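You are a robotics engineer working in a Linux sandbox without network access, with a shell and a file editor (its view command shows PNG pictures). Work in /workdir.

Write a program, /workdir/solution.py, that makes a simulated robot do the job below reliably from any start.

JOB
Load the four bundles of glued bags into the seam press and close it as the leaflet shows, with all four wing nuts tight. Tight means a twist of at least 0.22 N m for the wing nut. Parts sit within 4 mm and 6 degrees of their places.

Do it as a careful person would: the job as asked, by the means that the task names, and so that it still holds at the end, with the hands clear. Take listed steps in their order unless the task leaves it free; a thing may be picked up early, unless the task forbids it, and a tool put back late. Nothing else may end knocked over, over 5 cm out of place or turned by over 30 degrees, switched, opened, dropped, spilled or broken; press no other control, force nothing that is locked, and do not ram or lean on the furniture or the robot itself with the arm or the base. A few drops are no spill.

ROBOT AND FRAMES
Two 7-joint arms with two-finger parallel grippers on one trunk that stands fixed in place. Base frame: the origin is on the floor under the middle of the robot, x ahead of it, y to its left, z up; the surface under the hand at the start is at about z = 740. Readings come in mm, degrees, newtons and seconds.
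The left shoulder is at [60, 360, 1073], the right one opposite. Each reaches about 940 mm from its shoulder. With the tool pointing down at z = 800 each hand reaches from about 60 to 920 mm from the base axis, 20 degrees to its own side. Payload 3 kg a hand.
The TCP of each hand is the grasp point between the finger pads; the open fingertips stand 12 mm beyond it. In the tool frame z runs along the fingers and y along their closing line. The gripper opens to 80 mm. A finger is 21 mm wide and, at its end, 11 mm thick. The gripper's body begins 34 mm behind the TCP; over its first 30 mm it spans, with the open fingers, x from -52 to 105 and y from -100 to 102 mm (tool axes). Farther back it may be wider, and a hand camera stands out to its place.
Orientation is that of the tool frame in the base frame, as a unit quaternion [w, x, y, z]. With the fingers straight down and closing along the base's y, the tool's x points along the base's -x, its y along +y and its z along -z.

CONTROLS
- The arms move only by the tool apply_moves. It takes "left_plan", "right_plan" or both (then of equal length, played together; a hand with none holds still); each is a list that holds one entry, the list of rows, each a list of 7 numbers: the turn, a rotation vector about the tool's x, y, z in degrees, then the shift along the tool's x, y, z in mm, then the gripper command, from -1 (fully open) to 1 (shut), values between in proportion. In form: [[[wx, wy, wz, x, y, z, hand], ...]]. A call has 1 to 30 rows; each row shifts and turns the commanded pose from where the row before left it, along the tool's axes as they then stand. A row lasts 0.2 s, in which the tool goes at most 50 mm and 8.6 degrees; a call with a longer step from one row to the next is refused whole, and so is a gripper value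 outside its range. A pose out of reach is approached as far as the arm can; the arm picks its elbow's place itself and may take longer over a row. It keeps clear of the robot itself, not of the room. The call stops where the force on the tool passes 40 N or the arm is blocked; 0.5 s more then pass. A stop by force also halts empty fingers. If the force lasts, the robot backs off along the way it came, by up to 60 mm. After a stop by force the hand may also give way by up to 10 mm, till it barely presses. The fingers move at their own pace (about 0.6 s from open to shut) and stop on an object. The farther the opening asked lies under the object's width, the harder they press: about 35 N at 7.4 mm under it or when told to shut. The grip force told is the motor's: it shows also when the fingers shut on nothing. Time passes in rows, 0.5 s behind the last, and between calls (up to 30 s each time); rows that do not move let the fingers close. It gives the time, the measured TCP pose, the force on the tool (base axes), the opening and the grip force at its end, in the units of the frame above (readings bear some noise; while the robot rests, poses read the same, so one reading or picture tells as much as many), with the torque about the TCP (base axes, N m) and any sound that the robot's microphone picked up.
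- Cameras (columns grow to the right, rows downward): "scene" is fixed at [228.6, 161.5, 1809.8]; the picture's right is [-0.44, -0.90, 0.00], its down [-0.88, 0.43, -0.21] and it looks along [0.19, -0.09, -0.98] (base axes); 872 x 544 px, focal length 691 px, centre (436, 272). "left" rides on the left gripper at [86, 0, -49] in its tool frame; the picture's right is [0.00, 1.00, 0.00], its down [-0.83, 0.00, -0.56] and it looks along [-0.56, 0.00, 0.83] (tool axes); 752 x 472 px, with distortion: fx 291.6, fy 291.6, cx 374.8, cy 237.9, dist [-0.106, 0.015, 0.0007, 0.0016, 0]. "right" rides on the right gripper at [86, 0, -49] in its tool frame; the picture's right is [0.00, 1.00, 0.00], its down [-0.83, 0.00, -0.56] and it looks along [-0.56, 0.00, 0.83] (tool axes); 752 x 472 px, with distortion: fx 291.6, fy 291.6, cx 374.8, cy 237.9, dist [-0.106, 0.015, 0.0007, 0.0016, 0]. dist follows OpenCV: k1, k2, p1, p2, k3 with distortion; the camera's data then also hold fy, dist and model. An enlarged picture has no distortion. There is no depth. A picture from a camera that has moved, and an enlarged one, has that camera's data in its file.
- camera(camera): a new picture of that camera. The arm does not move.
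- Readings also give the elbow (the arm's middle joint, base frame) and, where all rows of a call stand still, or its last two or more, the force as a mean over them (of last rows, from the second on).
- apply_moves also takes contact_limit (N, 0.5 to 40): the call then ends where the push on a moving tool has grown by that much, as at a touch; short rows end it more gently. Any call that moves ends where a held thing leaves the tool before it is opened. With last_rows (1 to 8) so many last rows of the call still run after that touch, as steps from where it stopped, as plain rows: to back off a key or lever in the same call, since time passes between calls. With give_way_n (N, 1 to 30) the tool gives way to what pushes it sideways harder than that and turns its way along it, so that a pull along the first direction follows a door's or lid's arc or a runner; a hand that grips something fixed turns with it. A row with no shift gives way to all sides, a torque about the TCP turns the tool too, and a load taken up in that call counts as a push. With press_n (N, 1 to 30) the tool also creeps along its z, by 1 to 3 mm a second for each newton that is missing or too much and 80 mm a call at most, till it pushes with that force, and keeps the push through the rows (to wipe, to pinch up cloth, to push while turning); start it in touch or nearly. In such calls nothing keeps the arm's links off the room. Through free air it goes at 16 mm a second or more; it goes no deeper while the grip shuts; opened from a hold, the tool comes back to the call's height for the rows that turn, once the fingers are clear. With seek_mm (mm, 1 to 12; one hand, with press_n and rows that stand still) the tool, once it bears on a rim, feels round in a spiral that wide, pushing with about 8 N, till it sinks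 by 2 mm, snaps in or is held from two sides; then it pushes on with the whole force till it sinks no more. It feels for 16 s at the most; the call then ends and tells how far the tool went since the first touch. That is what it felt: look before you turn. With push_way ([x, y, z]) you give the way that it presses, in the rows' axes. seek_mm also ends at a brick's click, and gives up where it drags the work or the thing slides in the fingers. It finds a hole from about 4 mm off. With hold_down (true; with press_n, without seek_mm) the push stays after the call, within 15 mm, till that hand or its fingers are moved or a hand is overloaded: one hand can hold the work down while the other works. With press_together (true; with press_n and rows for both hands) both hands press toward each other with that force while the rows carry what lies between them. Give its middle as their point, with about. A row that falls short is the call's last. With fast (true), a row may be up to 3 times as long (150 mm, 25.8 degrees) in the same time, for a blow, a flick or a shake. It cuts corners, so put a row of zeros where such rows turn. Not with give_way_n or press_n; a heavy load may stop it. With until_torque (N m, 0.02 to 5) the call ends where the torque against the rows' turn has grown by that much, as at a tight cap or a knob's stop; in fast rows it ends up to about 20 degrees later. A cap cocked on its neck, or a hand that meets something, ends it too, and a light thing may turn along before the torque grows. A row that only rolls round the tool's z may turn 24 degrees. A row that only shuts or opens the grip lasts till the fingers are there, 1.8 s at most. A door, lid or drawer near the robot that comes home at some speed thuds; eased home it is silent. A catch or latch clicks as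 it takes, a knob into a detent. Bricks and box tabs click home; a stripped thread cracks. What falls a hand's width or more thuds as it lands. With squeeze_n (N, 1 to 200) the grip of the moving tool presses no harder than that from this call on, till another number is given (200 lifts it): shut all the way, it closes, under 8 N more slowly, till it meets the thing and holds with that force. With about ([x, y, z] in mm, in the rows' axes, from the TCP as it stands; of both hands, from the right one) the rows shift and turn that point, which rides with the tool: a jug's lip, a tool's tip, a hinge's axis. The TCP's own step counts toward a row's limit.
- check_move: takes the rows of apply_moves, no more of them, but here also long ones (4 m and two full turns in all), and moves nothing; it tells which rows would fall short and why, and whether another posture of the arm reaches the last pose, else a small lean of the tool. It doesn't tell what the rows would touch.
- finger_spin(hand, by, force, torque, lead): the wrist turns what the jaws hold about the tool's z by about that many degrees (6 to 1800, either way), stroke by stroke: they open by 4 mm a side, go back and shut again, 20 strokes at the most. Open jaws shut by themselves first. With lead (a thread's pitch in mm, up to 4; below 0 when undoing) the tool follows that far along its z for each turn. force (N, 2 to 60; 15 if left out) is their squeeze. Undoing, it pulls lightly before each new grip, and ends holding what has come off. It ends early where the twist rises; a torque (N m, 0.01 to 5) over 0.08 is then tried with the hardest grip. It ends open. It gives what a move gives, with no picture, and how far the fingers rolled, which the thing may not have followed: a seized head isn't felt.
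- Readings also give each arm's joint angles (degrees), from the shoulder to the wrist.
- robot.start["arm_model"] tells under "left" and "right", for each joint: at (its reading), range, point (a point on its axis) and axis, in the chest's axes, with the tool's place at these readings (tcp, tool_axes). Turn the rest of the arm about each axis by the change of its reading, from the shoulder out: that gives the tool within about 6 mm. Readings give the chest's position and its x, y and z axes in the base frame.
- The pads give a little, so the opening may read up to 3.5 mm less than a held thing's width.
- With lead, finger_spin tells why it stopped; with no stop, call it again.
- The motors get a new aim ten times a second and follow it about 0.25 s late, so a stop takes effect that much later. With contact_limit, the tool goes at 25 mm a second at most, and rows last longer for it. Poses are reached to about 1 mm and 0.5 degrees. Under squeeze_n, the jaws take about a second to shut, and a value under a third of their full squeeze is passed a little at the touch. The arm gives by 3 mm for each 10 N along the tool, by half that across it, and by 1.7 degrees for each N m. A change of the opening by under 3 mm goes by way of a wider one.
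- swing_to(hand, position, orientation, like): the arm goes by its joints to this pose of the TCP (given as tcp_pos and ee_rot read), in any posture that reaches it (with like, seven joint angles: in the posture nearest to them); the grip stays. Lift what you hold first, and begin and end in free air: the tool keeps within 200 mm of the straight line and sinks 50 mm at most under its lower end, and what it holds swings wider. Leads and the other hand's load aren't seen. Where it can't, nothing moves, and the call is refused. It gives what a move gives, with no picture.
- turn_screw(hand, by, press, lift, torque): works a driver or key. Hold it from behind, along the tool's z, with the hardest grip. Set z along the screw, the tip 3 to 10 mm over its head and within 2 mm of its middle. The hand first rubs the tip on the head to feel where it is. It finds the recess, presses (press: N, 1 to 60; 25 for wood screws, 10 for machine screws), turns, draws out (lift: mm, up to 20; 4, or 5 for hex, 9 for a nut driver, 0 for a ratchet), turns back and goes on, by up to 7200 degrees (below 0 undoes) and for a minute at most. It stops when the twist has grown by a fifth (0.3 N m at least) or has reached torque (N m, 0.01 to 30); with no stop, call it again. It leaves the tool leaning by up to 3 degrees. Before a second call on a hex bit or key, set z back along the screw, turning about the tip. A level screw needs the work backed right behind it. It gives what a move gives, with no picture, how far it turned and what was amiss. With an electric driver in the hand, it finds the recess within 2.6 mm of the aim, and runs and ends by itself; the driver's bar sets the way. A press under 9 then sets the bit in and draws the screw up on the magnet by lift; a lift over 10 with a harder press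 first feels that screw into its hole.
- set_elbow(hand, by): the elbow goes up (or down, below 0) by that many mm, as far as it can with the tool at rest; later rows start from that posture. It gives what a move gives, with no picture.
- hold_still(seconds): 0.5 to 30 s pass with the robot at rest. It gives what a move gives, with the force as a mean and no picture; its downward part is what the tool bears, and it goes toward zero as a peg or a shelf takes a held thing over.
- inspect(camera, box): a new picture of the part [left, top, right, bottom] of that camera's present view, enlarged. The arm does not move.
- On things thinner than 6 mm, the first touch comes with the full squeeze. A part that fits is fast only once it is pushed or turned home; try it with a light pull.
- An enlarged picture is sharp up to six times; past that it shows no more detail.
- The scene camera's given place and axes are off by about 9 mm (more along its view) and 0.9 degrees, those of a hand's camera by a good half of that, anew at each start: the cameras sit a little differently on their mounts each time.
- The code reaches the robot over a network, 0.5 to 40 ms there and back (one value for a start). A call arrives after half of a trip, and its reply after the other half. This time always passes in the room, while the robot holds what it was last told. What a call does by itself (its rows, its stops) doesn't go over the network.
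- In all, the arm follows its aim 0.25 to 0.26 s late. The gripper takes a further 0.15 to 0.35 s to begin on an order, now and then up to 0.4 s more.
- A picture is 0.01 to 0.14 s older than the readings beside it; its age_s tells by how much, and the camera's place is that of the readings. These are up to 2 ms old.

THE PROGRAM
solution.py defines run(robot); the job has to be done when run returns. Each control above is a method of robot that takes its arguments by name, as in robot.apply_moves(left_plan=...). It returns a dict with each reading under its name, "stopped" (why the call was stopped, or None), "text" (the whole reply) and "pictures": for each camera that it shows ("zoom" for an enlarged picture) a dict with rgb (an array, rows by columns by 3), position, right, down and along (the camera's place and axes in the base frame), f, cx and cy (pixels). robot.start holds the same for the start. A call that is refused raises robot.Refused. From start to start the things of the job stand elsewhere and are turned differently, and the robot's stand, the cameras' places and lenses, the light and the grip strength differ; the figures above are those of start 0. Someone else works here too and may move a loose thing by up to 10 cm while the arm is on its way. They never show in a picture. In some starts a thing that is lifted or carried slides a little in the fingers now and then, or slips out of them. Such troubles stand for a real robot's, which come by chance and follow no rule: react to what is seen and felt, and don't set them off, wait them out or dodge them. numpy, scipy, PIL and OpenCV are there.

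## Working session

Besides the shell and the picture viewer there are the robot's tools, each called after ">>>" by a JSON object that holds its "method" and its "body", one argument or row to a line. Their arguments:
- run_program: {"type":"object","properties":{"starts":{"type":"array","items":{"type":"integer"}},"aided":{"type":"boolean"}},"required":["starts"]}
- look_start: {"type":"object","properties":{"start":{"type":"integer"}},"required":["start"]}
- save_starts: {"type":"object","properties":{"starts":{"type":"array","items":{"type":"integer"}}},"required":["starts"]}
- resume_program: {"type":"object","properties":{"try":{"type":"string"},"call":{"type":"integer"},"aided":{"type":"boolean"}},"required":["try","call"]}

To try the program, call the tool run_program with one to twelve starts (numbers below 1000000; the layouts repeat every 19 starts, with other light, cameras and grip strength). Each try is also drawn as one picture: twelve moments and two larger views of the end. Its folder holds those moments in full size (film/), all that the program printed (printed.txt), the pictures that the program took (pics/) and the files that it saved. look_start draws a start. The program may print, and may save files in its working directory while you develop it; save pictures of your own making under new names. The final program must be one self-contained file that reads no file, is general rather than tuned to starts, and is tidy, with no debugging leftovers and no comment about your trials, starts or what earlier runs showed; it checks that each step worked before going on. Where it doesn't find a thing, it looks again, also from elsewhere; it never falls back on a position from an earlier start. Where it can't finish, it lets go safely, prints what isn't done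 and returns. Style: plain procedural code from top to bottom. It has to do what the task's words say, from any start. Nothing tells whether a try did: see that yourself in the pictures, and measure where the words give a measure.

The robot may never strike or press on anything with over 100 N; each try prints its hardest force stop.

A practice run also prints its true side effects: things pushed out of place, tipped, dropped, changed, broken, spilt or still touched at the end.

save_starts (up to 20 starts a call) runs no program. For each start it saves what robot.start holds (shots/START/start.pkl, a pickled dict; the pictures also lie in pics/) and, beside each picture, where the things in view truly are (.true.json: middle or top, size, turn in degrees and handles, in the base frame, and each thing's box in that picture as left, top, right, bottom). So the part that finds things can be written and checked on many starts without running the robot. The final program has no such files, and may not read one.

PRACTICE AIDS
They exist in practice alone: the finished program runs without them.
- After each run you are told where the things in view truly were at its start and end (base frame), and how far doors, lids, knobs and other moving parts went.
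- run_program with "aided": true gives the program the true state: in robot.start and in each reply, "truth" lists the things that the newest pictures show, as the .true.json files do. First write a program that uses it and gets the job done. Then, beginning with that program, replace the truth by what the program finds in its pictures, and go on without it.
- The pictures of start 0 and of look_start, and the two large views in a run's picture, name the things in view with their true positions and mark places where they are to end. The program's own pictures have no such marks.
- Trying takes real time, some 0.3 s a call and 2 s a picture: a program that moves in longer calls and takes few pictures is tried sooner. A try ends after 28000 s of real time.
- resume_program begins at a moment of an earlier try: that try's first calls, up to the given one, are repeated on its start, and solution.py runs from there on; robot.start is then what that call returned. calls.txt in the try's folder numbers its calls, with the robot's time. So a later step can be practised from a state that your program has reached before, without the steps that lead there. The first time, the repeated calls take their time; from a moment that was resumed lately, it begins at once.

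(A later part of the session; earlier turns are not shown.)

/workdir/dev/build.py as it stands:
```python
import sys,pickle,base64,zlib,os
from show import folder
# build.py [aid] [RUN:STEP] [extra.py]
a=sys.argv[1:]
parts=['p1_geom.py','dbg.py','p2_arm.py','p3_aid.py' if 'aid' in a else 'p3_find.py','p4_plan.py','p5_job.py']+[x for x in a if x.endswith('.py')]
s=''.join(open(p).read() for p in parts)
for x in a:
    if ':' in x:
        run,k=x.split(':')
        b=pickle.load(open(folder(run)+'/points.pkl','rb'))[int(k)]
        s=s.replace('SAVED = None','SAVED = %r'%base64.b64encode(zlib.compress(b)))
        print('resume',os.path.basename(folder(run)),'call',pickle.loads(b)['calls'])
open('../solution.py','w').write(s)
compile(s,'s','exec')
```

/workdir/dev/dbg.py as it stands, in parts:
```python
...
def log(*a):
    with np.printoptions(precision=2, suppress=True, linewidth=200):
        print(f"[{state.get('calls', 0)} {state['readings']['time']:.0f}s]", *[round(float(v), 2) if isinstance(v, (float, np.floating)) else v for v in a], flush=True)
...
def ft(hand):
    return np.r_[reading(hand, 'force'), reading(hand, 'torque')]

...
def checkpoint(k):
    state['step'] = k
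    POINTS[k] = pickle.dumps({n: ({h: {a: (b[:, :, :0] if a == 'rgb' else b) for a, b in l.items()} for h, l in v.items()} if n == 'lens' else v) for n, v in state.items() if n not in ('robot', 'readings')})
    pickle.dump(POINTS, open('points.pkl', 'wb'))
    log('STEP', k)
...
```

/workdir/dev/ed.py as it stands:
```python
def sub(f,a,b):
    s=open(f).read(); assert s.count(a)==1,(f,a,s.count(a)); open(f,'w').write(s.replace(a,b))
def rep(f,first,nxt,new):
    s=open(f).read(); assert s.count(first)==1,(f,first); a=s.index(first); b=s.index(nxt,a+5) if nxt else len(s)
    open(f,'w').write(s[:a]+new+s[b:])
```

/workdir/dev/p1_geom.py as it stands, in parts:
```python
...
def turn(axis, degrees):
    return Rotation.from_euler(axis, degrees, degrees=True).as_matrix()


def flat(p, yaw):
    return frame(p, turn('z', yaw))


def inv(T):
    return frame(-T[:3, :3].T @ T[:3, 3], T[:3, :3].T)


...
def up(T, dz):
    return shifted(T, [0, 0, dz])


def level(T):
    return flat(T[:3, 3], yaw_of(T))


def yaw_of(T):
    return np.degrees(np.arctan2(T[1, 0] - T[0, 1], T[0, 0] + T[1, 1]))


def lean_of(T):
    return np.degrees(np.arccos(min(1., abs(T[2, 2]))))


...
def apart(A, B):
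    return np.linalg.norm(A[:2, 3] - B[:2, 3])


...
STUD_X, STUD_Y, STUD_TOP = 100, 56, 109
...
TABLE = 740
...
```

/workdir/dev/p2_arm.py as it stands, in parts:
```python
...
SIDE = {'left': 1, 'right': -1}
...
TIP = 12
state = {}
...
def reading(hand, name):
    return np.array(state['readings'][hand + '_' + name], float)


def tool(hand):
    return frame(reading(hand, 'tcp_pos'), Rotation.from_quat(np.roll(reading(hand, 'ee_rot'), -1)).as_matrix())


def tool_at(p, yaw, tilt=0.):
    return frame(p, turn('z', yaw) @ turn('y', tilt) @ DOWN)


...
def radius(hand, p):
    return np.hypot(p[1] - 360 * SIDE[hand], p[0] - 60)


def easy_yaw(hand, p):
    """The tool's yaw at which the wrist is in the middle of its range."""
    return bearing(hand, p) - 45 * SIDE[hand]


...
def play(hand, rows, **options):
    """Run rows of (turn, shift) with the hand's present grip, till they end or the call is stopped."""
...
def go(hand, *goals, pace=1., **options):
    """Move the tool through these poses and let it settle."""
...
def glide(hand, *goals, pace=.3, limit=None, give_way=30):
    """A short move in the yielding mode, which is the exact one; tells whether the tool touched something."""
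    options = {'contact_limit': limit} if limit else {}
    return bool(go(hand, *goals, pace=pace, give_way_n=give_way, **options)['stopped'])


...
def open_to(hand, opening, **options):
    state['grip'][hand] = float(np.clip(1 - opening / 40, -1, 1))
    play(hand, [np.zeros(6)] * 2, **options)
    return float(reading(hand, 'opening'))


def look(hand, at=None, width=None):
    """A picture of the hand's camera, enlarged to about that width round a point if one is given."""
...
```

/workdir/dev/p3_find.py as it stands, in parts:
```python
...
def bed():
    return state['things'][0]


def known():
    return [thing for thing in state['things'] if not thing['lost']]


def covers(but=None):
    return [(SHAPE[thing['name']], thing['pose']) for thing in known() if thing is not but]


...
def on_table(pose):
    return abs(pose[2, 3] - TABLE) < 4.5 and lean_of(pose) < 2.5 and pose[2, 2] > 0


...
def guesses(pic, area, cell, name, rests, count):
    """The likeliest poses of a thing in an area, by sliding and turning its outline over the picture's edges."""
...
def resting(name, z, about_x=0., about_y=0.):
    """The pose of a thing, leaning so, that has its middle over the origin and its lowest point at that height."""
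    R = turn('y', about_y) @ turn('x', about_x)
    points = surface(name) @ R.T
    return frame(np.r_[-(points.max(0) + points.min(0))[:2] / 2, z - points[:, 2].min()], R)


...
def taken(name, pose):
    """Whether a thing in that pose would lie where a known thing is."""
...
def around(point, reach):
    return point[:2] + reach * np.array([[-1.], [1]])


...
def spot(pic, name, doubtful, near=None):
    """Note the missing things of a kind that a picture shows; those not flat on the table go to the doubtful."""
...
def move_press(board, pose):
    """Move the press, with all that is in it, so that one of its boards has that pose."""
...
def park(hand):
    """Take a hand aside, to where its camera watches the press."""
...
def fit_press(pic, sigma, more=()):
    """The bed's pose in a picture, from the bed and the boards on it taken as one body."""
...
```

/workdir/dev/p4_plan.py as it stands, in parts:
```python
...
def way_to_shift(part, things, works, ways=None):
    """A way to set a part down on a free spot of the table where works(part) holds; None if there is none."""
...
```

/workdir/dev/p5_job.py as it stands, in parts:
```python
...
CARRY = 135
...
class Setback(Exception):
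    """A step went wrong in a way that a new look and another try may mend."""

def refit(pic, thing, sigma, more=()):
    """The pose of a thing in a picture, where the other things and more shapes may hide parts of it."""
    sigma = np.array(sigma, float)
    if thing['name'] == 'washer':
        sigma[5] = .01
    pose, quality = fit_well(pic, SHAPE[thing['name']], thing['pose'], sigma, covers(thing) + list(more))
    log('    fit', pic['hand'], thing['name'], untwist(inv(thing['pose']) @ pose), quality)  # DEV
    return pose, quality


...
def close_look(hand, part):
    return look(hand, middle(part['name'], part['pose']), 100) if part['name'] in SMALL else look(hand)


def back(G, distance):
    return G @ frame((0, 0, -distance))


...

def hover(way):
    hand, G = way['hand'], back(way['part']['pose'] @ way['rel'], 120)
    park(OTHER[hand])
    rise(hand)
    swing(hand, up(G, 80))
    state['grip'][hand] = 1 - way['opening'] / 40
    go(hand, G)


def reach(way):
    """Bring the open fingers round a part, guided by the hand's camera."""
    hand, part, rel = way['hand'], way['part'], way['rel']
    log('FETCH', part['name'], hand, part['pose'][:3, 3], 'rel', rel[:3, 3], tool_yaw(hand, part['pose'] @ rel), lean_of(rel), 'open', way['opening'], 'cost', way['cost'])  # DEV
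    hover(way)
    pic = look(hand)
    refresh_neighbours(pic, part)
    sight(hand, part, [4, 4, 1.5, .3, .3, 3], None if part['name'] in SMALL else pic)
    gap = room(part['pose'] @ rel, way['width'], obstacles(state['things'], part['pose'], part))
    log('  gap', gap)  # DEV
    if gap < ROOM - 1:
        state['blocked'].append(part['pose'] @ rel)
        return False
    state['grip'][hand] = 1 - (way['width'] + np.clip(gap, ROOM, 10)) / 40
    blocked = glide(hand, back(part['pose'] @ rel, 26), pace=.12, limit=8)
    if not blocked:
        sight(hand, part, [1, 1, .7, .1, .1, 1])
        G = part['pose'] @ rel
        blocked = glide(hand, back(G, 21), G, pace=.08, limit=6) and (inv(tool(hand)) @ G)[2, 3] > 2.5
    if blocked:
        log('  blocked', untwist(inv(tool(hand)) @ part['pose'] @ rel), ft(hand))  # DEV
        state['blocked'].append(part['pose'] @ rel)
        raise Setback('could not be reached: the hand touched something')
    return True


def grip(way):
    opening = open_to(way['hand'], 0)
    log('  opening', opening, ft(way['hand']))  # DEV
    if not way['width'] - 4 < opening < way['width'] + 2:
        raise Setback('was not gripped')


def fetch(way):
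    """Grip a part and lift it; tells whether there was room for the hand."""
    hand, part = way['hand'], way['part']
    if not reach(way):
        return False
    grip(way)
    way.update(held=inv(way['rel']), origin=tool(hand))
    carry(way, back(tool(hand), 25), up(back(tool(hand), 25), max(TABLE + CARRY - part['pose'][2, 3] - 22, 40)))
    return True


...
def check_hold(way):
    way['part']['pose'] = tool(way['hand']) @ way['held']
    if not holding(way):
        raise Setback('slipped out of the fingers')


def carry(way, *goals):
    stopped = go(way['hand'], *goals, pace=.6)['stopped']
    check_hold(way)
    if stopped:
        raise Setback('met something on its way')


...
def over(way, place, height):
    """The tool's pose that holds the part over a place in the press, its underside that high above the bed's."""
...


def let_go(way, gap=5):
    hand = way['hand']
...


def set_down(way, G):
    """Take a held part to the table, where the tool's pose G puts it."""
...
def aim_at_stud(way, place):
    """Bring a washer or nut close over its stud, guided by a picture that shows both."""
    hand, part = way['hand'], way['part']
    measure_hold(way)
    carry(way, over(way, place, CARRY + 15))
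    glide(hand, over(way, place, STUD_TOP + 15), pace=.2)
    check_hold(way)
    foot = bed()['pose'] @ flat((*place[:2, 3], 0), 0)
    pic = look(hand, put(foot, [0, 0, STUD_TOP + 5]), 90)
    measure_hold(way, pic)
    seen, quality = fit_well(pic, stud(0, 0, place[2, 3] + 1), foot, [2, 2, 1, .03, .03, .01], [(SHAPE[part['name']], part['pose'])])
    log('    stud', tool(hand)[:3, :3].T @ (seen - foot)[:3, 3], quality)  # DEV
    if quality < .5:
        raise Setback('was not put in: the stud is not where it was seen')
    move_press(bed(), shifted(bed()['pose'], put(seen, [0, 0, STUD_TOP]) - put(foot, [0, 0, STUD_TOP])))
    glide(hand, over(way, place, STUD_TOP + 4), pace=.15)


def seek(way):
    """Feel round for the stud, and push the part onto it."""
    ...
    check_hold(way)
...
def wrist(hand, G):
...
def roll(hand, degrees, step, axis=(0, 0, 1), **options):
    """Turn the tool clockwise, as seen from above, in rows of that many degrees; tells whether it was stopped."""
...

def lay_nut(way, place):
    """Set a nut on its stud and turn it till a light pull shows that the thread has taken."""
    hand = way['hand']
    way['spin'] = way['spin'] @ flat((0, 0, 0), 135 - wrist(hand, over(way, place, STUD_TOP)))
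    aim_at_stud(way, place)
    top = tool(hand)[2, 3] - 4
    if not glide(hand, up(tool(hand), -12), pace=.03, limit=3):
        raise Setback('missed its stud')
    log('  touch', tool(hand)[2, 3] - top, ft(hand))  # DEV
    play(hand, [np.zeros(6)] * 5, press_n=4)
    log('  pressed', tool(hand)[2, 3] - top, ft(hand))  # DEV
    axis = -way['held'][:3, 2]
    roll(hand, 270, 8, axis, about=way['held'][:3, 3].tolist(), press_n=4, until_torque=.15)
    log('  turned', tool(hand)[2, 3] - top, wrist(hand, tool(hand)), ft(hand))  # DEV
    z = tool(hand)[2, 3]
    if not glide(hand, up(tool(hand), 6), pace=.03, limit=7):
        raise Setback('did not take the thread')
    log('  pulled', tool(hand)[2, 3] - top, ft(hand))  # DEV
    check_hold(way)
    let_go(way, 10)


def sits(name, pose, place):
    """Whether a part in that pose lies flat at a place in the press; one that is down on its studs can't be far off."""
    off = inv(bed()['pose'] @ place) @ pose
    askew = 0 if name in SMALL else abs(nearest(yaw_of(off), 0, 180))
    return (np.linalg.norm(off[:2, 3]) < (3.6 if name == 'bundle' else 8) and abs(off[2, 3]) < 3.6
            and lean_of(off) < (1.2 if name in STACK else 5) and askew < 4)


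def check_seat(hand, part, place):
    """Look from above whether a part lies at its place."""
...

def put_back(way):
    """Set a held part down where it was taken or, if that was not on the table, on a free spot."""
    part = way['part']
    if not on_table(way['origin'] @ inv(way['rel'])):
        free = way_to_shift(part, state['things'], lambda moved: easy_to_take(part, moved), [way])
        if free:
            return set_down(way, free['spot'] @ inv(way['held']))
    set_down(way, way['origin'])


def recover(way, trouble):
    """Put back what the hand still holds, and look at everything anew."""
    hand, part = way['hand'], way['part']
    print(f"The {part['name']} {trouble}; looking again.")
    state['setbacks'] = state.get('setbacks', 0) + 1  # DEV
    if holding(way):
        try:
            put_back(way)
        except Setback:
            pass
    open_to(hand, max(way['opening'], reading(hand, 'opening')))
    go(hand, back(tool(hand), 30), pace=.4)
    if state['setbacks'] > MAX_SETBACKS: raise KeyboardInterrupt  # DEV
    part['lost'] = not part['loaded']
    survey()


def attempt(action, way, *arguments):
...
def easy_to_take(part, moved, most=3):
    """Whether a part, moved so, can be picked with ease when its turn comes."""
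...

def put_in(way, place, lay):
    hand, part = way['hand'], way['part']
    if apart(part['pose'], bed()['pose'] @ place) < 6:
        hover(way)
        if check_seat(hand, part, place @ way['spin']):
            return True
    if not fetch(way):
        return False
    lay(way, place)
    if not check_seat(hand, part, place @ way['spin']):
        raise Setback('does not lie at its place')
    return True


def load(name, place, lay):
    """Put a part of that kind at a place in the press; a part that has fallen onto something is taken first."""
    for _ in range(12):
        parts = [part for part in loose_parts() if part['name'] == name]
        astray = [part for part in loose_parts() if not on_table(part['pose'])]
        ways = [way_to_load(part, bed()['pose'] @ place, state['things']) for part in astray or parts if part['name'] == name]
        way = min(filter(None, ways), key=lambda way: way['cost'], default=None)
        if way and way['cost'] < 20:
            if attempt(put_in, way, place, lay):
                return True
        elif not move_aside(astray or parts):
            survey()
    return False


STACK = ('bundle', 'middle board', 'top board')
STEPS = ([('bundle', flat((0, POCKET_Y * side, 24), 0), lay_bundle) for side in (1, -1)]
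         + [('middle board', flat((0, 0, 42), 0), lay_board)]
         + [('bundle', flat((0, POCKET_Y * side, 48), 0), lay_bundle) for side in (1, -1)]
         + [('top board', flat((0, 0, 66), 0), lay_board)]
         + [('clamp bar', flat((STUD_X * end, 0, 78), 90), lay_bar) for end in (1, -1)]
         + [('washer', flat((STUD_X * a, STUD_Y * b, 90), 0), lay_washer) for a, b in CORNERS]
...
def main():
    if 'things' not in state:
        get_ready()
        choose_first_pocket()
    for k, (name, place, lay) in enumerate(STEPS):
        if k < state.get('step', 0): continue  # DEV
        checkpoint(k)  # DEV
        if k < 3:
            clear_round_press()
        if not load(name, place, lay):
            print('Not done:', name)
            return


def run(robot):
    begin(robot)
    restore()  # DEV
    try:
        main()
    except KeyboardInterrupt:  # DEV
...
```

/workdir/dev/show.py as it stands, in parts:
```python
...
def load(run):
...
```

View /workdir/pics/a.png

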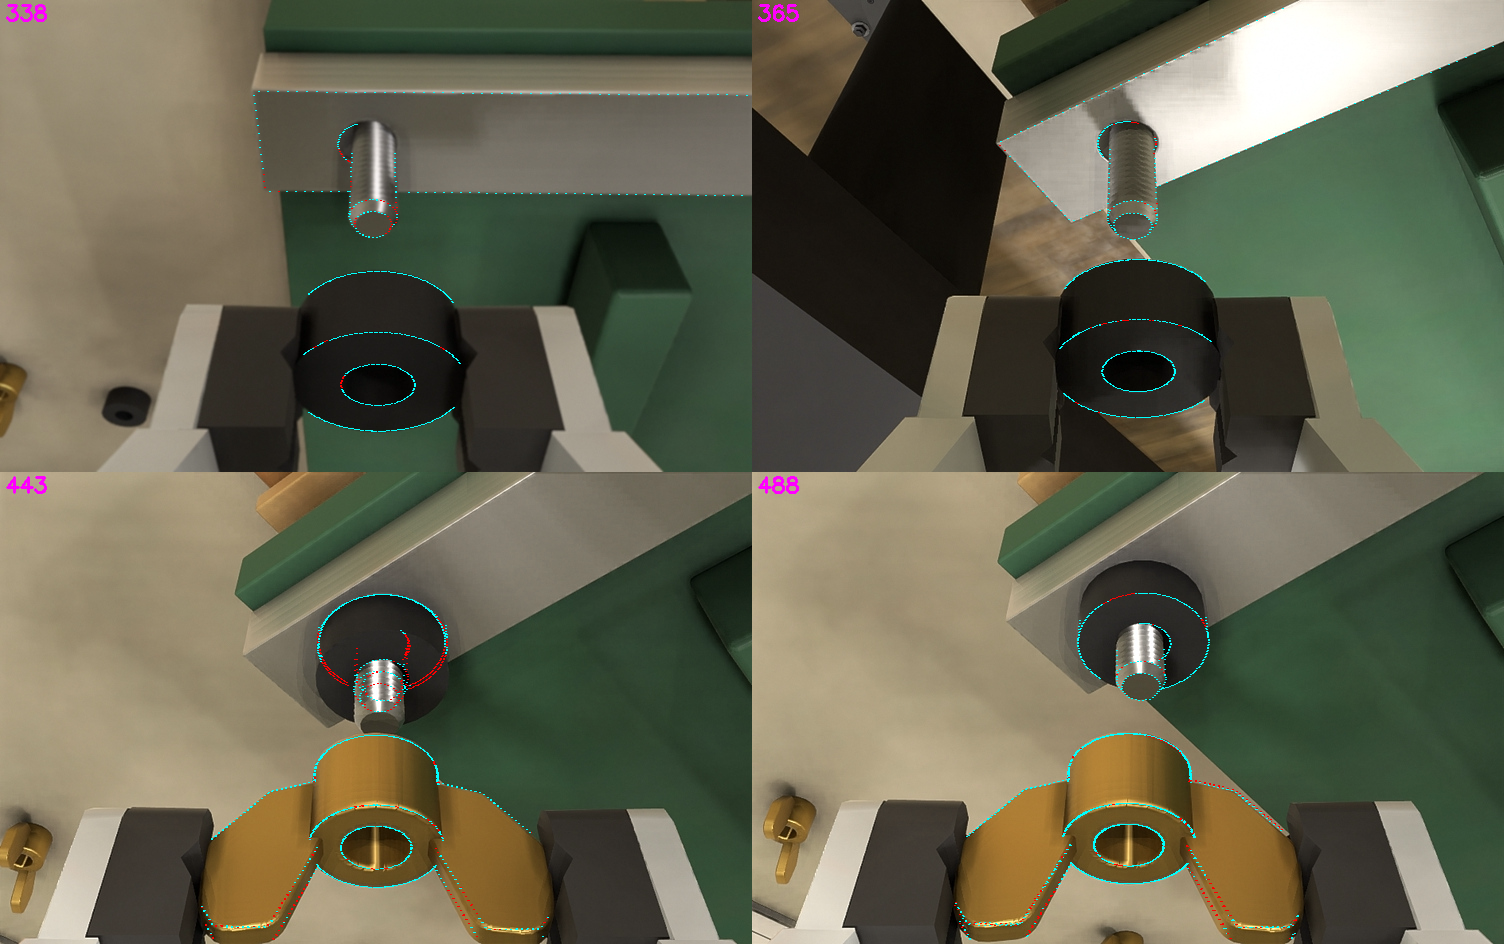

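```bash
cd /workdir/dev; export OMP_NUM_THREADS=1
python - <<'E'
from ed import *
f='p5_job.py'
sub(f,'''    carry(way, over(way, place, CARRY + 15))
    glide(hand, over(way, place, STUD_TOP + 15), pace=.2)
''','''    carry(way, over(way, place, CARRY + 15))
    pose, quality = fit_press(look(hand), [3, 3, 1, .1, .1, .5])
    if quality > .7:
        move_press(bed(), pose)
    glide(hand, over(way, place, STUD_TOP + 15), pace=.2)
''')
sub(f,'''    if quality < .5:
        raise Setback('was not put in: the stud is''','''    if quality < .58:
        raise Setback('was not put in: the stud is''')
rep(f,'def lay_nut','def sits','''def start_thread(way):
    """Turn a nut on the top of its stud till a light pull shows that the thread has taken."""
    hand, nut = way['hand'], way['part']
    seek(way)
    roll(hand, wrist(hand, tool(hand)) + 135, 8, -way['held'][:3, 2], about=way['held'][:3, 3].tolist(), press_n=4, until_torque=.15)
    check_hold(way)
    nut['pose'] = level(nut['pose'])
    log('  turned', nut['pose'][2, 3] - bed()['pose'][2, 3], wrist(hand, tool(hand)), ft(hand))  # DEV
    if nut['pose'][2, 3] > bed()['pose'][2, 3] + STUD_TOP + 1 or not glide(hand, up(tool(hand), 6), pace=.03, limit=7):
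        raise Setback('did not take the thread')
    nut['loaded'] = True
    let_go(way, 10)


def lay_nut(way, place):
    hand = way['hand']
    way['spin'] = way['spin'] @ flat((0, 0, 0), 135 - wrist(hand, over(way, place, STUD_TOP)))
    aim_at_stud(way, place)
    top = tool(hand)[2, 3] - 4  # DEV
    if not glide(hand, up(tool(hand), -12), pace=.03, limit=3):
        raise Setback('missed its stud')
    log('  touch', tool(hand)[2, 3] - top, ft(hand))  # DEV
    start_thread(way)


''')
rep(f,'def put_back','def recover','''def put_back(way):
    """Set a held part down where it was taken or, if that was not on the table, on a free spot."""
    hand, part = way['hand'], way['part']
    if glide(hand, up(tool(hand), max(TABLE + CARRY - part['pose'][2, 3], 1)), pace=.1, limit=15, give_way=4):
        raise Setback('is stuck')
    free = None
    if not on_table(way['origin'] @ inv(way['rel'])):
        free = way_to_shift(part, state['things'], lambda moved: easy_to_take(part, moved), [way])
    set_down(way, free['spot'] @ inv(way['held']) if free else way['origin'])


''')
rep(f,'def put_in','def load','''def put_in(way, place, lay):
    hand, part = way['hand'], way['part']
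    if apart(part['pose'], bed()['pose'] @ place) < 6:
        if part['name'] == 'wing nut' and lean_of(part['pose']) < 10 and reach(way):
            grip(way)
            start_thread(way)
            return True
        hover(way)
        if check_seat(hand, part, place @ way['spin']):
            return True
    if not fetch(way):
        return False
    lay(way, place)
    if not part['loaded'] and not check_seat(hand, part, place @ way['spin']):
        raise Setback('does not lie at its place')
    return True


''')
sub(f,'''        raise Setback('was not gripped')
''','''        raise Setback('was not gripped')
    way.update(held=inv(way['rel']), origin=tool(way['hand']))
''')
sub(f,'''    way.update(held=inv(way['rel']), origin=tool(hand))
''','')
sub(f,'''STACK = (''','''# ---------------------------------------------------------------- tightening

PITCH = 1.25
# The grips on a nut that is on its stud: width between the fingers, height of the fingertips, turn of the hand.
ACROSS_TIPS, ON_HUB = (42, 9, 90), (16.6, 4, 0)
CLEAR_OF_WINGS = 52


def aim_at_nut(way, kind):
    """See how a nut's wings stand, and choose the grip that leaves the wrist the longest turn."""
    hand, nut = way['hand'], way['part']
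    width, tip, spin = kind
    p = nut['pose'][:3, 3]
    way.update(width=width, rel=inv(nut['pose']) @ tool_at(p + [0, 0, tip + TIP], easy_yaw(hand, p) + 30))
    hover(way)
    pic = close_look(hand, nut)
    poses = guesses(pic, around(p, 6), .6, 'wing nut', [resting('wing nut', p[2])], 2)
    pose, quality = max((refit(pic, dict(nut, pose=pose), [1.5, 1.5, 2, .3, .3, 3], but=nut) for pose in poses + [nut['pose']]), key=lambda pair: pair[1])
    if quality < .62:
        raise Setback('is not seen on its stud')
    nut['pose'] = level(pose)
    rels = [flat((0, 0, 0), spin + half) @ tool_at((0, 0, tip + TIP), 0) for half in (0, 180)]
    way['rel'] = min(rels, key=lambda rel: abs(wrist(hand, nut['pose'] @ rel) - 30))


def screw(way, kind, step, torque, most):
    """Turn a nut down in half turns, by most(nut) mm at the most; gives the angle if the twist rose by that torque."""
    hand, nut = way['hand'], way['part']
    aim_at_nut(way, kind)
    if not reach(way, again=True):
        raise Setback('has no room round it')
    start, left, turned = tool(hand), most(nut) / PITCH * 360, 0
    while True:
        opening = open_to(hand, 0)
        if not way['width'] - 4 < opening < way['width'] + 7:
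            raise Setback('was not gripped')
        before = wrist(hand, tool(hand))
        stopped = roll(hand, before + 110, step, until_torque=torque, give_way_n=30)
        turned += before - wrist(hand, tool(hand))
        goal = up(start, -turned / 360 * PITCH)
        log('  stroke', (tool(hand) - goal)[:3, 3], turned, stopped, ft(hand), opening, reading(hand, 'opening'))  # DEV
        nut['pose'] = flat(nut['pose'][:3, 3] * [1, 1, 0] + [0, 0, goal[2, 3] - way['rel'][2, 3]], yaw_of(tool(hand) @ inv(way['rel'])))
        if stopped or turned > left - 90:
            let_go(way, CLEAR_OF_WINGS - way['width'])
            return turned if stopped else None
        open_to(hand, CLEAR_OF_WINGS)
        shift = tool(hand)[:3, :3].T @ (goal - tool(hand))[:3, 3]
        play(hand, [np.r_[0, 0, 0, .7 * shift]] + [[0, 0, -22.5, 0, 0, 0]] * 8 + [np.zeros(6)] * 2, give_way_n=30)


def turn_nut(nut, *how):
    hand = min(SIDE, key=lambda hand: abs(radius(hand, nut['pose'][:3, 3]) - 520))
    return attempt(screw, dict(part=nut, hand=hand, opening=CLEAR_OF_WINGS, cost=0), *how) or None


def over_washer(nut):
    return nut['pose'][2, 3] - bed()['pose'][2, 3] - STEPS[-1][1][2, 3]


def tighten(nuts):
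    """Run the nuts down evenly and tighten them crosswise, till each holds against the twist; gives those that don't."""
    for nut in nuts:
        turn_nut(nut, ACROSS_TIPS, 23, .15, lambda nut: over_washer(nut) - 1.5)
    checkpoint(17)  # DEV
    loose = nuts
    for _ in range(5):
        loose = [nut for nut in loose if not turn_nut(nut, ACROSS_TIPS, 6, .15, lambda nut: 1.5 * PITCH)]
    checkpoint(18)  # DEV
    for rounds in range(6):
        loose = [nut for nut in nuts if (turn_nut(nut, ON_HUB, 1.5, .35, lambda nut: PITCH) or 360) > 60]
        if rounds and not loose:
            break
    return loose


STACK = (''')
sub(f,"def refit(pic, thing, sigma, more=()):","def refit(pic, thing, sigma, more=(), but=None):")
sub(f,"covers(thing) + list(more))","covers(but or thing) + list(more))")
sub(f,"def reach(way):","def reach(way, again=False):")
sub(f,'''    hover(way)
    pic = look(hand)
    refresh''','''    go(hand, back(part['pose'] @ rel, 120)) if again else hover(way)
    pic = look(hand)
    refresh''')
sub(f,'''            print('Not done:', name)
            return
''','''            print('Not done:', name)
            return
    checkpoint(16)  # DEV
    nuts = [min((thing for thing in known() if thing['name'] == name), key=lambda thing: apart(thing['pose'], bed()['pose'] @ place))
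            for name, place, _ in STEPS[-4:]]
    print('loose', len(tighten(nuts)))
    for hand in SIDE:
        park(hand)
''')
E
python build.py 31:12
```

```text
resume 031_start11 call 428
```

>>> {"method": "resume_program", "body": {
  "try": "031_start11",
  "call": 428
}}

```text
start 11: the program ran to its end; ended at 1956 s after 659 calls; force stops 0; side effects: none; picture: runs/033_start11/film.png
truly, at the start (base frame, mm): press bed middle [421.0, 129.0, 794.0], turned -90.0 degrees; glued sleeve bundle middle [355.0, -132.0, 749.0], turned -98.0 degrees; glued sleeve bundle middle [462.0, -266.0, 749.0], turned 88.0 degrees; thin middle board middle [412.0, 434.0, 748.0], turned -92.0 degrees; glued sleeve bundle middle [548.0, -128.0, 749.0], turned -87.0 degrees; glued sleeve bundle middle [636.0, -232.0, 749.0], turned 92.0 degrees; green top board middle [596.0, 434.0, 756.0], turned -89.0 degrees; clamp bar middle [551.0, 127.0, 746.0], turned -6.0 degrees; clamp bar middle [622.0, 103.0, 746.0], turned -15.0 degrees; thick washer middle [599.0, 271.0, 744.0], turned 42.0 degrees; thick washer middle [538.0, 276.0, 744.0], turned 129.0 degrees; thick washer middle [712.0, -27.0, 744.0], turned -101.0 degrees; thick washer middle [473.0, -98.0, 744.0], turned -170.0 degrees; wing nut middle [707.0, 244.0, 751.0], turned -160.0 degrees; wing nut middle [653.0, 250.0, 751.0], turned 86.0 degrees; wing nut middle [698.0, 86.0, 751.0], turned 46.0 degrees
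truly, at the end (base frame, mm): press bed middle [418.0, 131.0, 794.0], turned -89.0 degrees; thin middle board middle [418.0, 131.0, 790.0], turned -89.0 degrees; green top board middle [419.0, 132.0, 822.0], turned -89.0 degrees; clamp bar middle [417.0, 231.0, 824.0], turned 91.0 degrees; clamp bar middle [421.0, 31.0, 824.0], turned -89.0 degrees; thick washer middle [361.0, 230.0, 834.0], turned 41.0 degrees; thick washer middle [472.0, 232.0, 834.0], turned 165.0 degrees; thick washer middle [364.0, 31.0, 834.0], turned -85.0 degrees; thick washer middle [476.0, 33.0, 834.0], turned -162.0 degrees; wing nut middle [364.0, 30.0, 850.0], turned -37.0 degrees; wing nut middle [360.0, 230.0, 850.0], turned -170.0 degrees; wing nut middle [472.0, 232.0, 850.0], turned 118.0 degrees; wing nut middle [476.0, 32.0, 850.0], turned -26.0 degrees
t [364.28  29.11 838.19] rel [ 0.  0. 16.] 142.19 0.0 open 52 cost 0
[1023 1851s]     press right [-1.29 -1.33 -1.    0.01  0.02 -0.04] 0.96
[1024 1851s]     fit right wing nut [ 3.66  0.28 -1.11  0.01  0.05 -0.32] 0.68
[1024 1851s]   gap 4.19
[1026 1856s]     fit right wing nut [-0.27 -2.76  2.68 -0.06 -0.02  0.33] 0.6
The wing nut is not where it was seen; looking again.
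[1035 1869s]     press left [ 2.09 -0.29  0.72 -0.07  0.14 -0.3 ] 0.94
[1037 1869s]   survey left {} 0
[1042 1874s]   survey right {} 0
[1048 1884s]     fit left wing nut [ 0.08  0.04  0.31 -0.   -0.02 -1.46] 0.85
[1048 1884s]     fit left wing nut [-1.34 -1.99  0.16  0.02 -0.01  1.05] 0.85
[1048 1884s] FETCH wing nut left [472.62 231.57 838.46] rel [ 0.  0. 16.] -55.11 0.0 open 52 cost 0
[1050 1887s]     press left [0.92 0.08 0.06 0.   0.02 0.05] 0.95
[1051 1887s]     fit left wing nut [ 0.66  0.59  0.49 -0.08  0.02 -0.42] 0.91
[1051 1887s]   gap 3.19
[1053 1892s]     fit left wing nut [-0.07 -1.23 -0.18 -0.01  0.    0.  ] 0.84
[1056 1904s]     * apply_moves ['stopped in row 24 (left hand): the torque grew by the amount asked; the commanded pose is now the measured one']
[1056 1904s]   stroke [-0.8   1.3  -0.59] 32.83 True [-1.    0.8  -0.1  -0.02  0.11  0.02] 16.1 15.3
[1064 1915s]     fit left wing nut [ 0.29 -0.08  0.63  0.03 -0.   -2.24] 0.81
[1064 1915s]     fit left wing nut [-1.49  1.85  1.65 -0.25 -0.18  8.18] 0.59
[1064 1915s] FETCH wing nut left [475.79  31.09 839.08] rel [ 0.  0. 16.] -25.9 0.0 open 52 cost 0
[1066 1918s]     press left [-0.78  0.36  0.17 -0.   -0.01 -0.07] 0.9
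[1067 1918s]     fit left wing nut [ 0.63 -1.51  0.43  0.13 -0.08 -0.13] 0.88
[1067 1918s]   gap 4.04
[1069 1924s]     fit left wing nut [ 0.41 -1.05 -0.28 -0.01  0.    0.23] 0.9
[1072 1933s]     * apply_moves ['stopped in row 20 (left hand): the torque grew by the amount asked; the commanded pose is now the measured one']
[1072 1933s]   stroke [ 0.1 -0.2  0.3] 27.89 True [-0.2   0.3  -0.2   0.05 -0.05  0.09] 15.7 15.4
[1082 1949s]     fit right wing nut [ 0.07  0.12 -0.35 -0.08  0.02 -0.39] 0.78
[1082 1949s]     fit right wing nut [ 0.63  0.89 -1.6   0.01  0.03 -0.8 ] 0.46
[1082 1949s] FETCH wing nut right [360.72 229.46 837.74] rel [ 0.  0. 16.] 189.58 0.0 open 52 cost 0
[1084 1953s]     press right [ 1.06 -0.03 -1.01 -0.02 -0.    0.24] 0.8
[1085 1953s]     fit right wing nut [-1.12  0.27 -0.18  0.1  -0.    0.52] 0.6
The wing nut is not where it was seen; looking again.
ABORT
real 1295.5828676223755
```

```bash
cd /workdir/dev; cat > pr.sh <<'E'
cat /workdir/runs/$1*/printed.txt | grep -v "stopped in row.*touch'" | sed 's/apply_moves//; s/; the commanded pose is now.*//; s/stopped in row \([0-9]*\) (.* hand):/r\1/; s/the [a-z]* tool went since the first touch//; s/it sank and bears again, or is held from two sides/sank/; s/the torque grew by the amount asked/torque/; s/  */ /g' | cut -c1-${2:-140}
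E
./pr.sh 033 | grep -v "in hand\|fit \|gap\|spot"
```

```text
[429 654s] STEP 12
[429 654s] FETCH wing nut left [628.36 -84.6 740.32] rel [ 0. 0. 21.] -30.29 0.0 open 52 cost 0.17
[439 673s] opening 40.6 [-0.6 -0.9 0.1 -0.02 -0.03 -0.01]
[443 681s] press left [ 2.64 -2.14 2.64 0.01 0.02 -0.07] 0.82
[445 683s] stud [ 0.84 -0.59 0.15] 0.94
[447 687s] touch -2.6 [-0.2 0.7 -0.2 0.02 0.01 -0.01]
[448 695s] * [': [-0.6, 0.4, -1.0]', 'r5 sank
[450 703s] turned 103.14 -135.3 [-5.8 1.6 4.8 -0.01 -0.01 0. ]
[454 709s] STEP 13
[454 709s] FETCH wing nut left [653.33 248.95 740.83] rel [ 0. 0. 21.] -4.02 0.0 open 52 cost 0.9
[464 729s] opening 40.7 [-0.3 0.5 -0.8 0. 0.02 0.01]
[468 737s] press left [ 0.31 1.2 0.07 -0.01 0.01 0.46] 0.85
[470 739s] stud [ 1.13 -0.26 0.17] 0.97
[472 743s] touch -2.1 [-1.6 0.6 0.7 -0.01 0.05 0.01]
[473 748s] * [': [-1.3, 0.2, -0.1]', 'r5 sank
[475 756s] turned 103.82 -135.41 [-0.8 0.2 3.8 -0.02 0.01 0.01]
[479 762s] ! left elbow [ 66.7 421.3 1394.9] [ 50.8 -20.1 -32.4 167.7 -23.1 31.3 -163.5]
[479 762s] STEP 14
[479 762s] FETCH wing nut left [705.97 244.62 740.53] rel [ 0. 0. 14.] 0.18 0.0 open 26.6 cost 1.92
[480 764s] ! left elbow [ 28.3 461.5 1382.6] [ 49.3 -30.6 -29.4 165.5 -22.9 43.9 -163.2]
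[489 781s] opening 15.0 [ 0.5 0.3 0.2 -0.01 0.01 -0.01]
[493 789s] press left [-1.7 3.36 1.14 0.07 0.03 0.16] 0.76
[495 791s] stud [-4.27 -0.71 0.72] 0.91
[497 795s] touch -2.4 [-0.2 -0.2 -1. -0.01 0.02 0.01]
[498 801s] * [': [-2.1, 0.5, -0.1]', 'r5 sank
[500 809s] turned 103.5 -135.14 [-4.4 -0.7 4. 0.01 0.03 0.04]
[504 815s] STEP 15
[504 815s] FETCH wing nut left [698.81 85.6 740.32] rel [ 0. 0. 14.] 25.86 0.0 open 25.67 cost 2.49
[514 836s] opening 15.0 [ 0.5 0.3 -0.3 0.02 0.01 0. ]
[518 842s] press left [ 1.13 1.56 0.04 -0. 0. -0.39] 0.74
[520 844s] stud [-0.36 0.14 0.04] 0.76
[522 848s] touch -1.2 [ 0.8 1.3 -0.2 0.03 0.02 0.02]
[523 853s] * [': [-2.0, 1.1, -0.2]', 'r5 sank
[525 861s] turned 104.63 -135.35 [-4. 1.4 3.8 0.06 0. -0.03]
[529 867s] STEP 16
[534 876s] FETCH wing nut left [475.37 30.46 845.27] rel [ 0. 0. 21.] -37.75 0.0 open 52 cost 0
[536 878s] press left [ 0.86 0.77 0.19 -0.02 0.01 0.12] 1.0
[542 892s] stroke [-0.5 -0.1 0.04] 156.33 False [-0.3 -1.2 0.3 0. -0.03 -0.01] 40.8 40.8
[546 901s] stroke [-0.1 -0.5 0.17] 336.05 False [ 0.5 -0.2 0. 0.01 0.01 -0.02] 40.8 40.8
[550 911s] stroke [-0.8 0.1 -0.41] 516.63 False [ 0. -4.2 -0.3 -0.02 -0.03 0.03] 40.6 40.6
[554 920s] stroke [-0.9 0.5 0.92] 696.22 False [-3.9 1.9 0.5 0.03 0.02 0. ] 40.7 40.7
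[558 930s] stroke [1.2 0.1 2.24] 876.17 False [ 0.5 0.2 -0.5 0.04 0.01 -0.06] 40.8 40.8
[562 939s] stroke [ 0.9 -0.3 0.47] 1056.94 False [ 0.3 0.2 0.2 -0.02 -0.04 -0.02] 40.6 40.6
[572 954s] FETCH wing nut right [361.32 229.14 842.99] rel [ 0. 0. 21.] 157.78 0.0 open 52 cost 0
[574 956s] press right [-1.33 -3.95 -0.76 -0.05 -0.01 0.36] 0.83
[580 970s] stroke [ 0.2 -0.6 -0.15] 158.95 False [-2.5 -0.1 -0.5 -0.04 0.04 -0.01] 40.6 40.6
[584 978s] stroke [ 1. -1. -0.02] 339.03 False [ 2. -2.4 0.3 0.03 -0.04 0.01] 40.6 40.6
[588 988s] stroke [ 0.4 -0.8 0.5] 519.48 False [-1.3 0.1 0.4 0.02 -0.01 -0.04] 40.9 40.9
[592 998s] stroke [ 0.5 -1.1 0.53] 699.36 False [ 4.5 0.1 0. -0.02 0.01 -0.04] 40.5 40.5
[596 1008s] stroke [-0.4 -0.5 0.46] 879.91 False [-2.9 -3.9 -1.4 0.02 -0.03 0.04] 40.6 40.6
[600 1018s] stroke [ 0.8 -0.4 -0.42] 1060.01 False [ 0.3 -0.9 0.8 0. -0.02 -0.01] 40.7 40.7
[608 1031s] FETCH wing nut right [362.21 29.9 846.72] rel [ 0. 0. 21.] 64.83 0.0 open 52 cost 0
[610 1034s] press right [-3.43 3.87 0.13 0.01 -0.05 -0.41] 0.75
[616 1047s] stroke [-0.6 1. 0.27] 79.01 False [-3.2 2.1 0.3 0.01 0.02 0.04] 40.7 40.7
[620 1056s] stroke [-0.6 -0.1 -0.8] 258.96 False [-1.8 3.4 0.4 0.03 -0.01 -0.01] 40.5 40.5
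[624 1066s] stroke [0.3 1. 1.62] 438.91 False [ 0.1 1.1 -0.6 -0.03 0.01 -0.03] 40.5 40.5
[628 1076s] stroke [0.4 0.5 1.55] 619.41 False [ 3.5 0.5 0.6 -0.01 -0.02 0. ] 40.8 40.8
[632 1085s] stroke [-0.3 1. 0.98] 800.06 False [-4. 1.7 0.3 -0.01 0.01 -0.03] 41.1 41.1
[636 1094s] stroke [0.1 0.3 1.5] 980.27 False [ 1.3 3.4 0. 0.15 -0.02 -0.01] 40.6 40.6
[646 1112s] FETCH wing nut left [471.19 230.7 846.16] rel [ 0. 0. 21.] -85.47 0.0 open 52 cost 0
[648 1115s] press left [4.18 1.25 0.1 0.01 0.03 0.15] 0.86
[654 1128s] stroke [-1. 0.9 -0.79] 87.93 False [-4.4 3.3 1.6 0.01 -0.01 0.04] 40.5 40.5
[658 1137s] stroke [0.8 3.2 0.43] 267.88 False [ 4.4 4.2 -0.5 0.01 0. -0.02] 40.8 40.8
[662 1147s] stroke [-0.1 0.4 -0.34] 447.94 False [ 1.3 5.3 0.4 -0.01 0.02 0.01] 40.8 40.8
[666 1157s] stroke [-0.2 2.1 0.38] 628.39 False [ 1.4 3.5 0. 0. 0.01 -0.01] 40.7 40.7
[670 1166s] stroke [ 0.1 1.6 -1.09] 808.36 False [1.9 3. 0. 0. 0.01 0.01] 40.6 40.6
[674 1175s] stroke [ 1. 1.1 -0.87] 988.15 False [ 4. 1.2 0.7 -0.05 -0.07 0. ] 40.5 40.5
[678 1185s] stroke [1.4 2.1 0.16] 1168.92 False [ 4.8 3.8 -0.2 -0.06 -0.04 -0.03] 40.8 40.8
[681 1189s] STEP 17
[686 1198s] FETCH wing nut left [473.84 29.58 841.69] rel [ 0. 0. 21.] -15.37 0.0 open 52 cost 0
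[688 1201s] press left [-0.56 -1.03 0.04 0.01 -0.01 -0.09] 0.99
[695 1219s] stroke [-2.1 -1. -0.28] 177.39 False [-2.4 0.4 1.1 -0.02 0.01 0.03] 40.5 40.5
[700 1232s] stroke [-1.7 -1.5 -0.16] 357.06 False [-3.1 -2.4 -0.6 -0.03 -0.01 0.02] 40.5 40.5
[705 1246s] stroke [-0.7 -0.7 0.47] 537.86 False [-6.1 -0.9 1.3 -0.03 0.02 0.03] 40.9 40.9
[715 1260s] FETCH wing nut right [359.4 229.48 839.27] rel [ 0. 0. 21.] 177.65 0.0 open 52 cost 0
[717 1263s] press right [-0.61 -0.91 -0.41 -0.04 0.02 0.64] 0.81
The wing nut is not where it was seen; looking again.
[726 1274s] press left [ 1.34 0.86 0.52 0.02 0.11 -0. ] 0.98
[728 1274s] survey left {} 0
[733 1280s] survey right {} 0
[739 1291s] FETCH wing nut right [363.65 28.34 842.36] rel [ 0. 0. 21.] 167.43 0.0 open 52 cost 0
[741 1294s] press right [ 5.88 -1.93 -0.74 -0.01 0.04 0.1 ] 0.89
The wing nut is not where it was seen; looking again.
[750 1306s] press left [-6.39 2.74 -0.18 0.06 0.04 -0.12] 0.99
[752 1306s] survey left {} 0
[757 1312s] survey right {} 0
[763 1321s] FETCH wing nut left [473.26 230.12 841.64] rel [ 0. 0. 21.] 8.71 0.0 open 52 cost 0
[765 1325s] press left [ 0.4 -1.18 0.4 -0.05 -0.01 -0.18] 0.94
[772 1344s] stroke [-0.5 0.5 -1.27] 181.32 False [-7.4 -1.8 1.8 -0.06 0.03 0. ] 40.8 40.8
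[777 1358s] stroke [ 0.9 0.9 -0.55] 360.98 False [ 3.6 2.6 -0.1 -0.02 -0.05 0.04] 40.6 40.6
[782 1372s] stroke [-0.5 -0.7 -0.22] 541.38 False [-2.7 1. 1.5 -0.01 0. -0.01] 41.1 41.1
[790 1386s] FETCH wing nut left [475.67 30.82 837.21] rel [ 0. 0. 21.] -14.34 0.0 open 52 cost 0
[792 1389s] press left [-0.74 -1.24 0.07 -0. -0.02 0.07] 0.99
[799 1407s] stroke [-2.5 0.6 -0.58] 178.81 False [-5.2 1.6 -0.2 -0.04 0.04 0. ] 40.9 40.9
[803 1419s] * ['r17 torque
[803 1419s] stroke [-1.9 1.1 1.35] 273.67 True [-0.6 -0.4 0. 0.01 0. -0.05] 40.6 40.6
[813 1434s] FETCH wing nut right [358.94 228.93 837.77] rel [ 0. 0. 21.] 177.78 0.0 open 52 cost 0
[815 1436s] press right [-0.44 -0.52 -0.18 -0.02 0.03 0.38] 0.87
[822 1455s] stroke [-0.4 -0.3 0.12] 178.43 False [-0.2 -0.1 0.5 0. 0.01 -0.03] 40.7 40.7
[827 1469s] stroke [-0.2 0.2 0.04] 358.44 False [ 0.2 -0.2 0. 0. 0. -0.04] 40.7 40.7
[832 1483s] stroke [-0.7 0.2 0.57] 538.61 False [-0.4 0.1 -0.1 0.01 -0.02 -0.05] 40.9 40.9
[840 1495s] FETCH wing nut right [362.29 28.31 843.69] rel [ 0. 0. 21.] 167.61 0.0 open 52 cost 0
[842 1499s] press right [ 1.52 0.36 -0.26 0.04 0.01 -0.23] 0.93
[849 1518s] stroke [-2.4 0.4 -0.28] 178.59 False [-4.1 -2. 0.4 -0.2 -0.01 -0.01] 40.5 40.5
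[854 1532s] stroke [-1.3 -0.2 0.05] 359.09 False [-4.9 1.1 -0.7 0.04 0. -0.03] 40.5 40.5
[859 1546s] stroke [-1.9 -0.8 -0.53] 538.79 False [-0.3 1.6 -0.4 -0.01 -0.02 -0.05] 40.5 40.5
[869 1564s] FETCH wing nut left [472.66 230.17 838.38] rel [ 0. 0. 21.] 7.36 0.0 open 52 cost 0
[871 1567s] press left [-1.23 2.03 0.57 -0.05 -0.01 -0.2 ] 0.97
[877 1586s] * ['r27 torque
[877 1586s] stroke [-0.6 -0.8 0.83] 153.4 True [-0.6 0. 0.1 0.05 -0.03 -0.1 ] 40.8 40.8
[887 1601s] FETCH wing nut right [359.45 230.5 837.85] rel [ 0. 0. 21.] 179.68 0.0 open 52 cost 0
[889 1605s] press right [ 2.3 -3.27 -0.58 -0.03 0. 0.58] 0.78
[896 1623s] stroke [ 0. 0.4 -0.87] 181.3 False [ 0. -0.8 -0.5 0. 0.03 0.06] 41.0 41.0
[900 1631s] * ['r2 torque
[900 1631s] stroke [-0.6 0.8 0.35] 187.16 True [ 0.6 0.8 -1. -0.07 -0.05 -0.07] 40.6 40.6
[908 1641s] FETCH wing nut right [363.1 29.74 838.25] rel [ 0. 0. 21.] 168.56 0.0 open 52 cost 0
[910 1645s] press right [ 3.8 1.01 -0.44 0.03 0.04 -0.19] 0.88
The wing nut is not where it was seen; looking again.
[919 1656s] press left [-6.78 1.61 1.33 0.04 0.18 -0.12] 0.97
[921 1656s] survey left {} 0
[926 1662s] survey right {} 0
[932 1673s] FETCH wing nut right [364.19 30.44 837.98] rel [ 0. 0. 21.] 168.66 0.0 open 52 cost 0
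[934 1676s] press right [ 2.45 -1.75 -1.11 0.03 0.06 0.2 ] 0.96
The wing nut is not where it was seen; looking again.
[946 1694s] press left [-1.72 1.31 0.94 0.04 0.06 -0.19] 0.95
[948 1694s] survey left {} 0
[953 1700s] survey right {} 0
[959 1711s] FETCH wing nut right [362.47 30.1 837.85] rel [ 0. 0. 21.] 168.8 0.0 open 52 cost 0
[961 1715s] press right [ 0.7 -2.49 -0.94 0.03 0.08 0.32] 0.92
[968 1733s] stroke [-3.2 0.6 1.33] 182.11 False [-5.5 -1.5 -0.5 0.06 -0.02 0.02] 40.8 40.8
[972 1745s] * ['r20 torque
[972 1745s] stroke [-2.3 -1.1 0.23] 296.5 True [-1.5 -0.5 1. 0.03 -0.07 -0.07] 40.8 40.8
[975 1749s] STEP 18
[982 1762s] FETCH wing nut left [476.63 31.05 837.78] rel [ 0. 0. 16.] -18.38 0.0 open 52 cost 0
[984 1765s] press left [ 0.49 1.6 0.13 -0.05 -0.01 -0.32] 0.99
[990 1783s] * ['r25 torque
[990 1783s] stroke [-0.1 -0.4 0.22] 33.41 True [ 0.9 0.5 0.3 -0.01 0. 0.02] 15.9 15.1
[1000 1798s] FETCH wing nut right [359.56 229.8 836.75] rel [ 0. 0. 16.] 82.41 0.0 open 52 cost 0
[1002 1802s] press right [-0.56 1.35 0.59 0.01 -0.02 0.18] 0.82
[1009 1826s] stroke [-1.8 -0.3 0.99] 84.65 False [-5.1 0.7 1. 0.16 -0.14 0.32] 15.8 15.8
[1013 1838s] * ['r14 torque
[1013 1838s] stroke [-0.9 0.8 -0.84] 102.75 True [ 0.4 0.5 -0.6 0. 0.09 0.24] 15.7 15.7
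[1021 1848s] FETCH wing nut right [364.28 29.11 838.19] rel [ 0. 0. 16.] 142.19 0.0 open 52 cost 0
[1023 1851s] press right [-1.29 -1.33 -1. 0.01 0.02 -0.04] 0.96
The wing nut is not where it was seen; looking again.
[1035 1869s] press left [ 2.09 -0.29 0.72 -0.07 0.14 -0.3 ] 0.94
[1037 1869s] survey left {} 0
[1042 1874s] survey right {} 0
[1048 1884s] FETCH wing nut left [472.62 231.57 838.46] rel [ 0. 0. 16.] -55.11 0.0 open 52 cost 0
[1050 1887s] press left [0.92 0.08 0.06 0. 0.02 0.05] 0.95
[1056 1904s] * ['r24 torque
[1056 1904s] stroke [-0.8 1.3 -0.59] 32.83 True [-1. 0.8 -0.1 -0.02 0.11 0.02] 16.1 15.3
[1064 1915s] FETCH wing nut left [475.79 31.09 839.08] rel [ 0. 0. 16.] -25.9 0.0 open 52 cost 0
[1066 1918s] press left [-0.78 0.36 0.17 -0. -0.01 -0.07] 0.9
[1072 1933s] * ['r20 torque
[1072 1933s] stroke [ 0.1 -0.2 0.3] 27.89 True [-0.2 0.3 -0.2 0.05 -0.05 0.09] 15.7 15.4
[1082 1949s] FETCH wing nut right [360.72 229.46 837.74] rel [ 0. 0. 16.] 189.58 0.0 open 52 cost 0
[1084 1953s] press right [ 1.06 -0.03 -1.01 -0.02 -0. 0.24] 0.8
The wing nut is not where it was seen; looking again.
ABORT
real 1295.5828676223755
```

```bash
cd /workdir/dev; export OMP_NUM_THREADS=1; python show.py 033 741 742 1026 1085 >/dev/null; ls -l --time-style=+%H:%M:%S ../runs/015*/printed.txt ../runs/015*/solution.py | awk '{print $6,$7}' | sort | head -8; grep -h real ../runs/015*/printed.txt | head -4; python -c "
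import pickle,glob
s=pickle.load(open(glob.glob('/workdir/shots/*/start.pkl')[0],'rb'))
for h in ('left','right'):
  m=s['arm_model'][h]; print(h,[j['range'] for j in (m['joints'] if 'joints' in m else m)])"
```

```text
07:13:54 ../runs/015_start24/solution.py
07:13:54 ../runs/015_start28/solution.py
07:13:55 ../runs/015_start21/solution.py
07:13:55 ../runs/015_start22/solution.py
07:14:09 ../runs/015_start28/printed.txt
07:14:11 ../runs/015_start21/printed.txt
07:14:11 ../runs/015_start22/printed.txt
07:14:11 ../runs/015_start24/printed.txt
real 8.500589847564697
real 8.316455125808716
real 14.179224967956543
real 13.341919183731079Traceback (most recent call last):
  File "<string>", line 5, in <module>
    m=s['arm_model'][h]; print(h,[j['range'] for j in (m['joints'] if 'joints' in m else m)])
      ~^^^^^^^^^^^^^
KeyError: 'arm_model'
```

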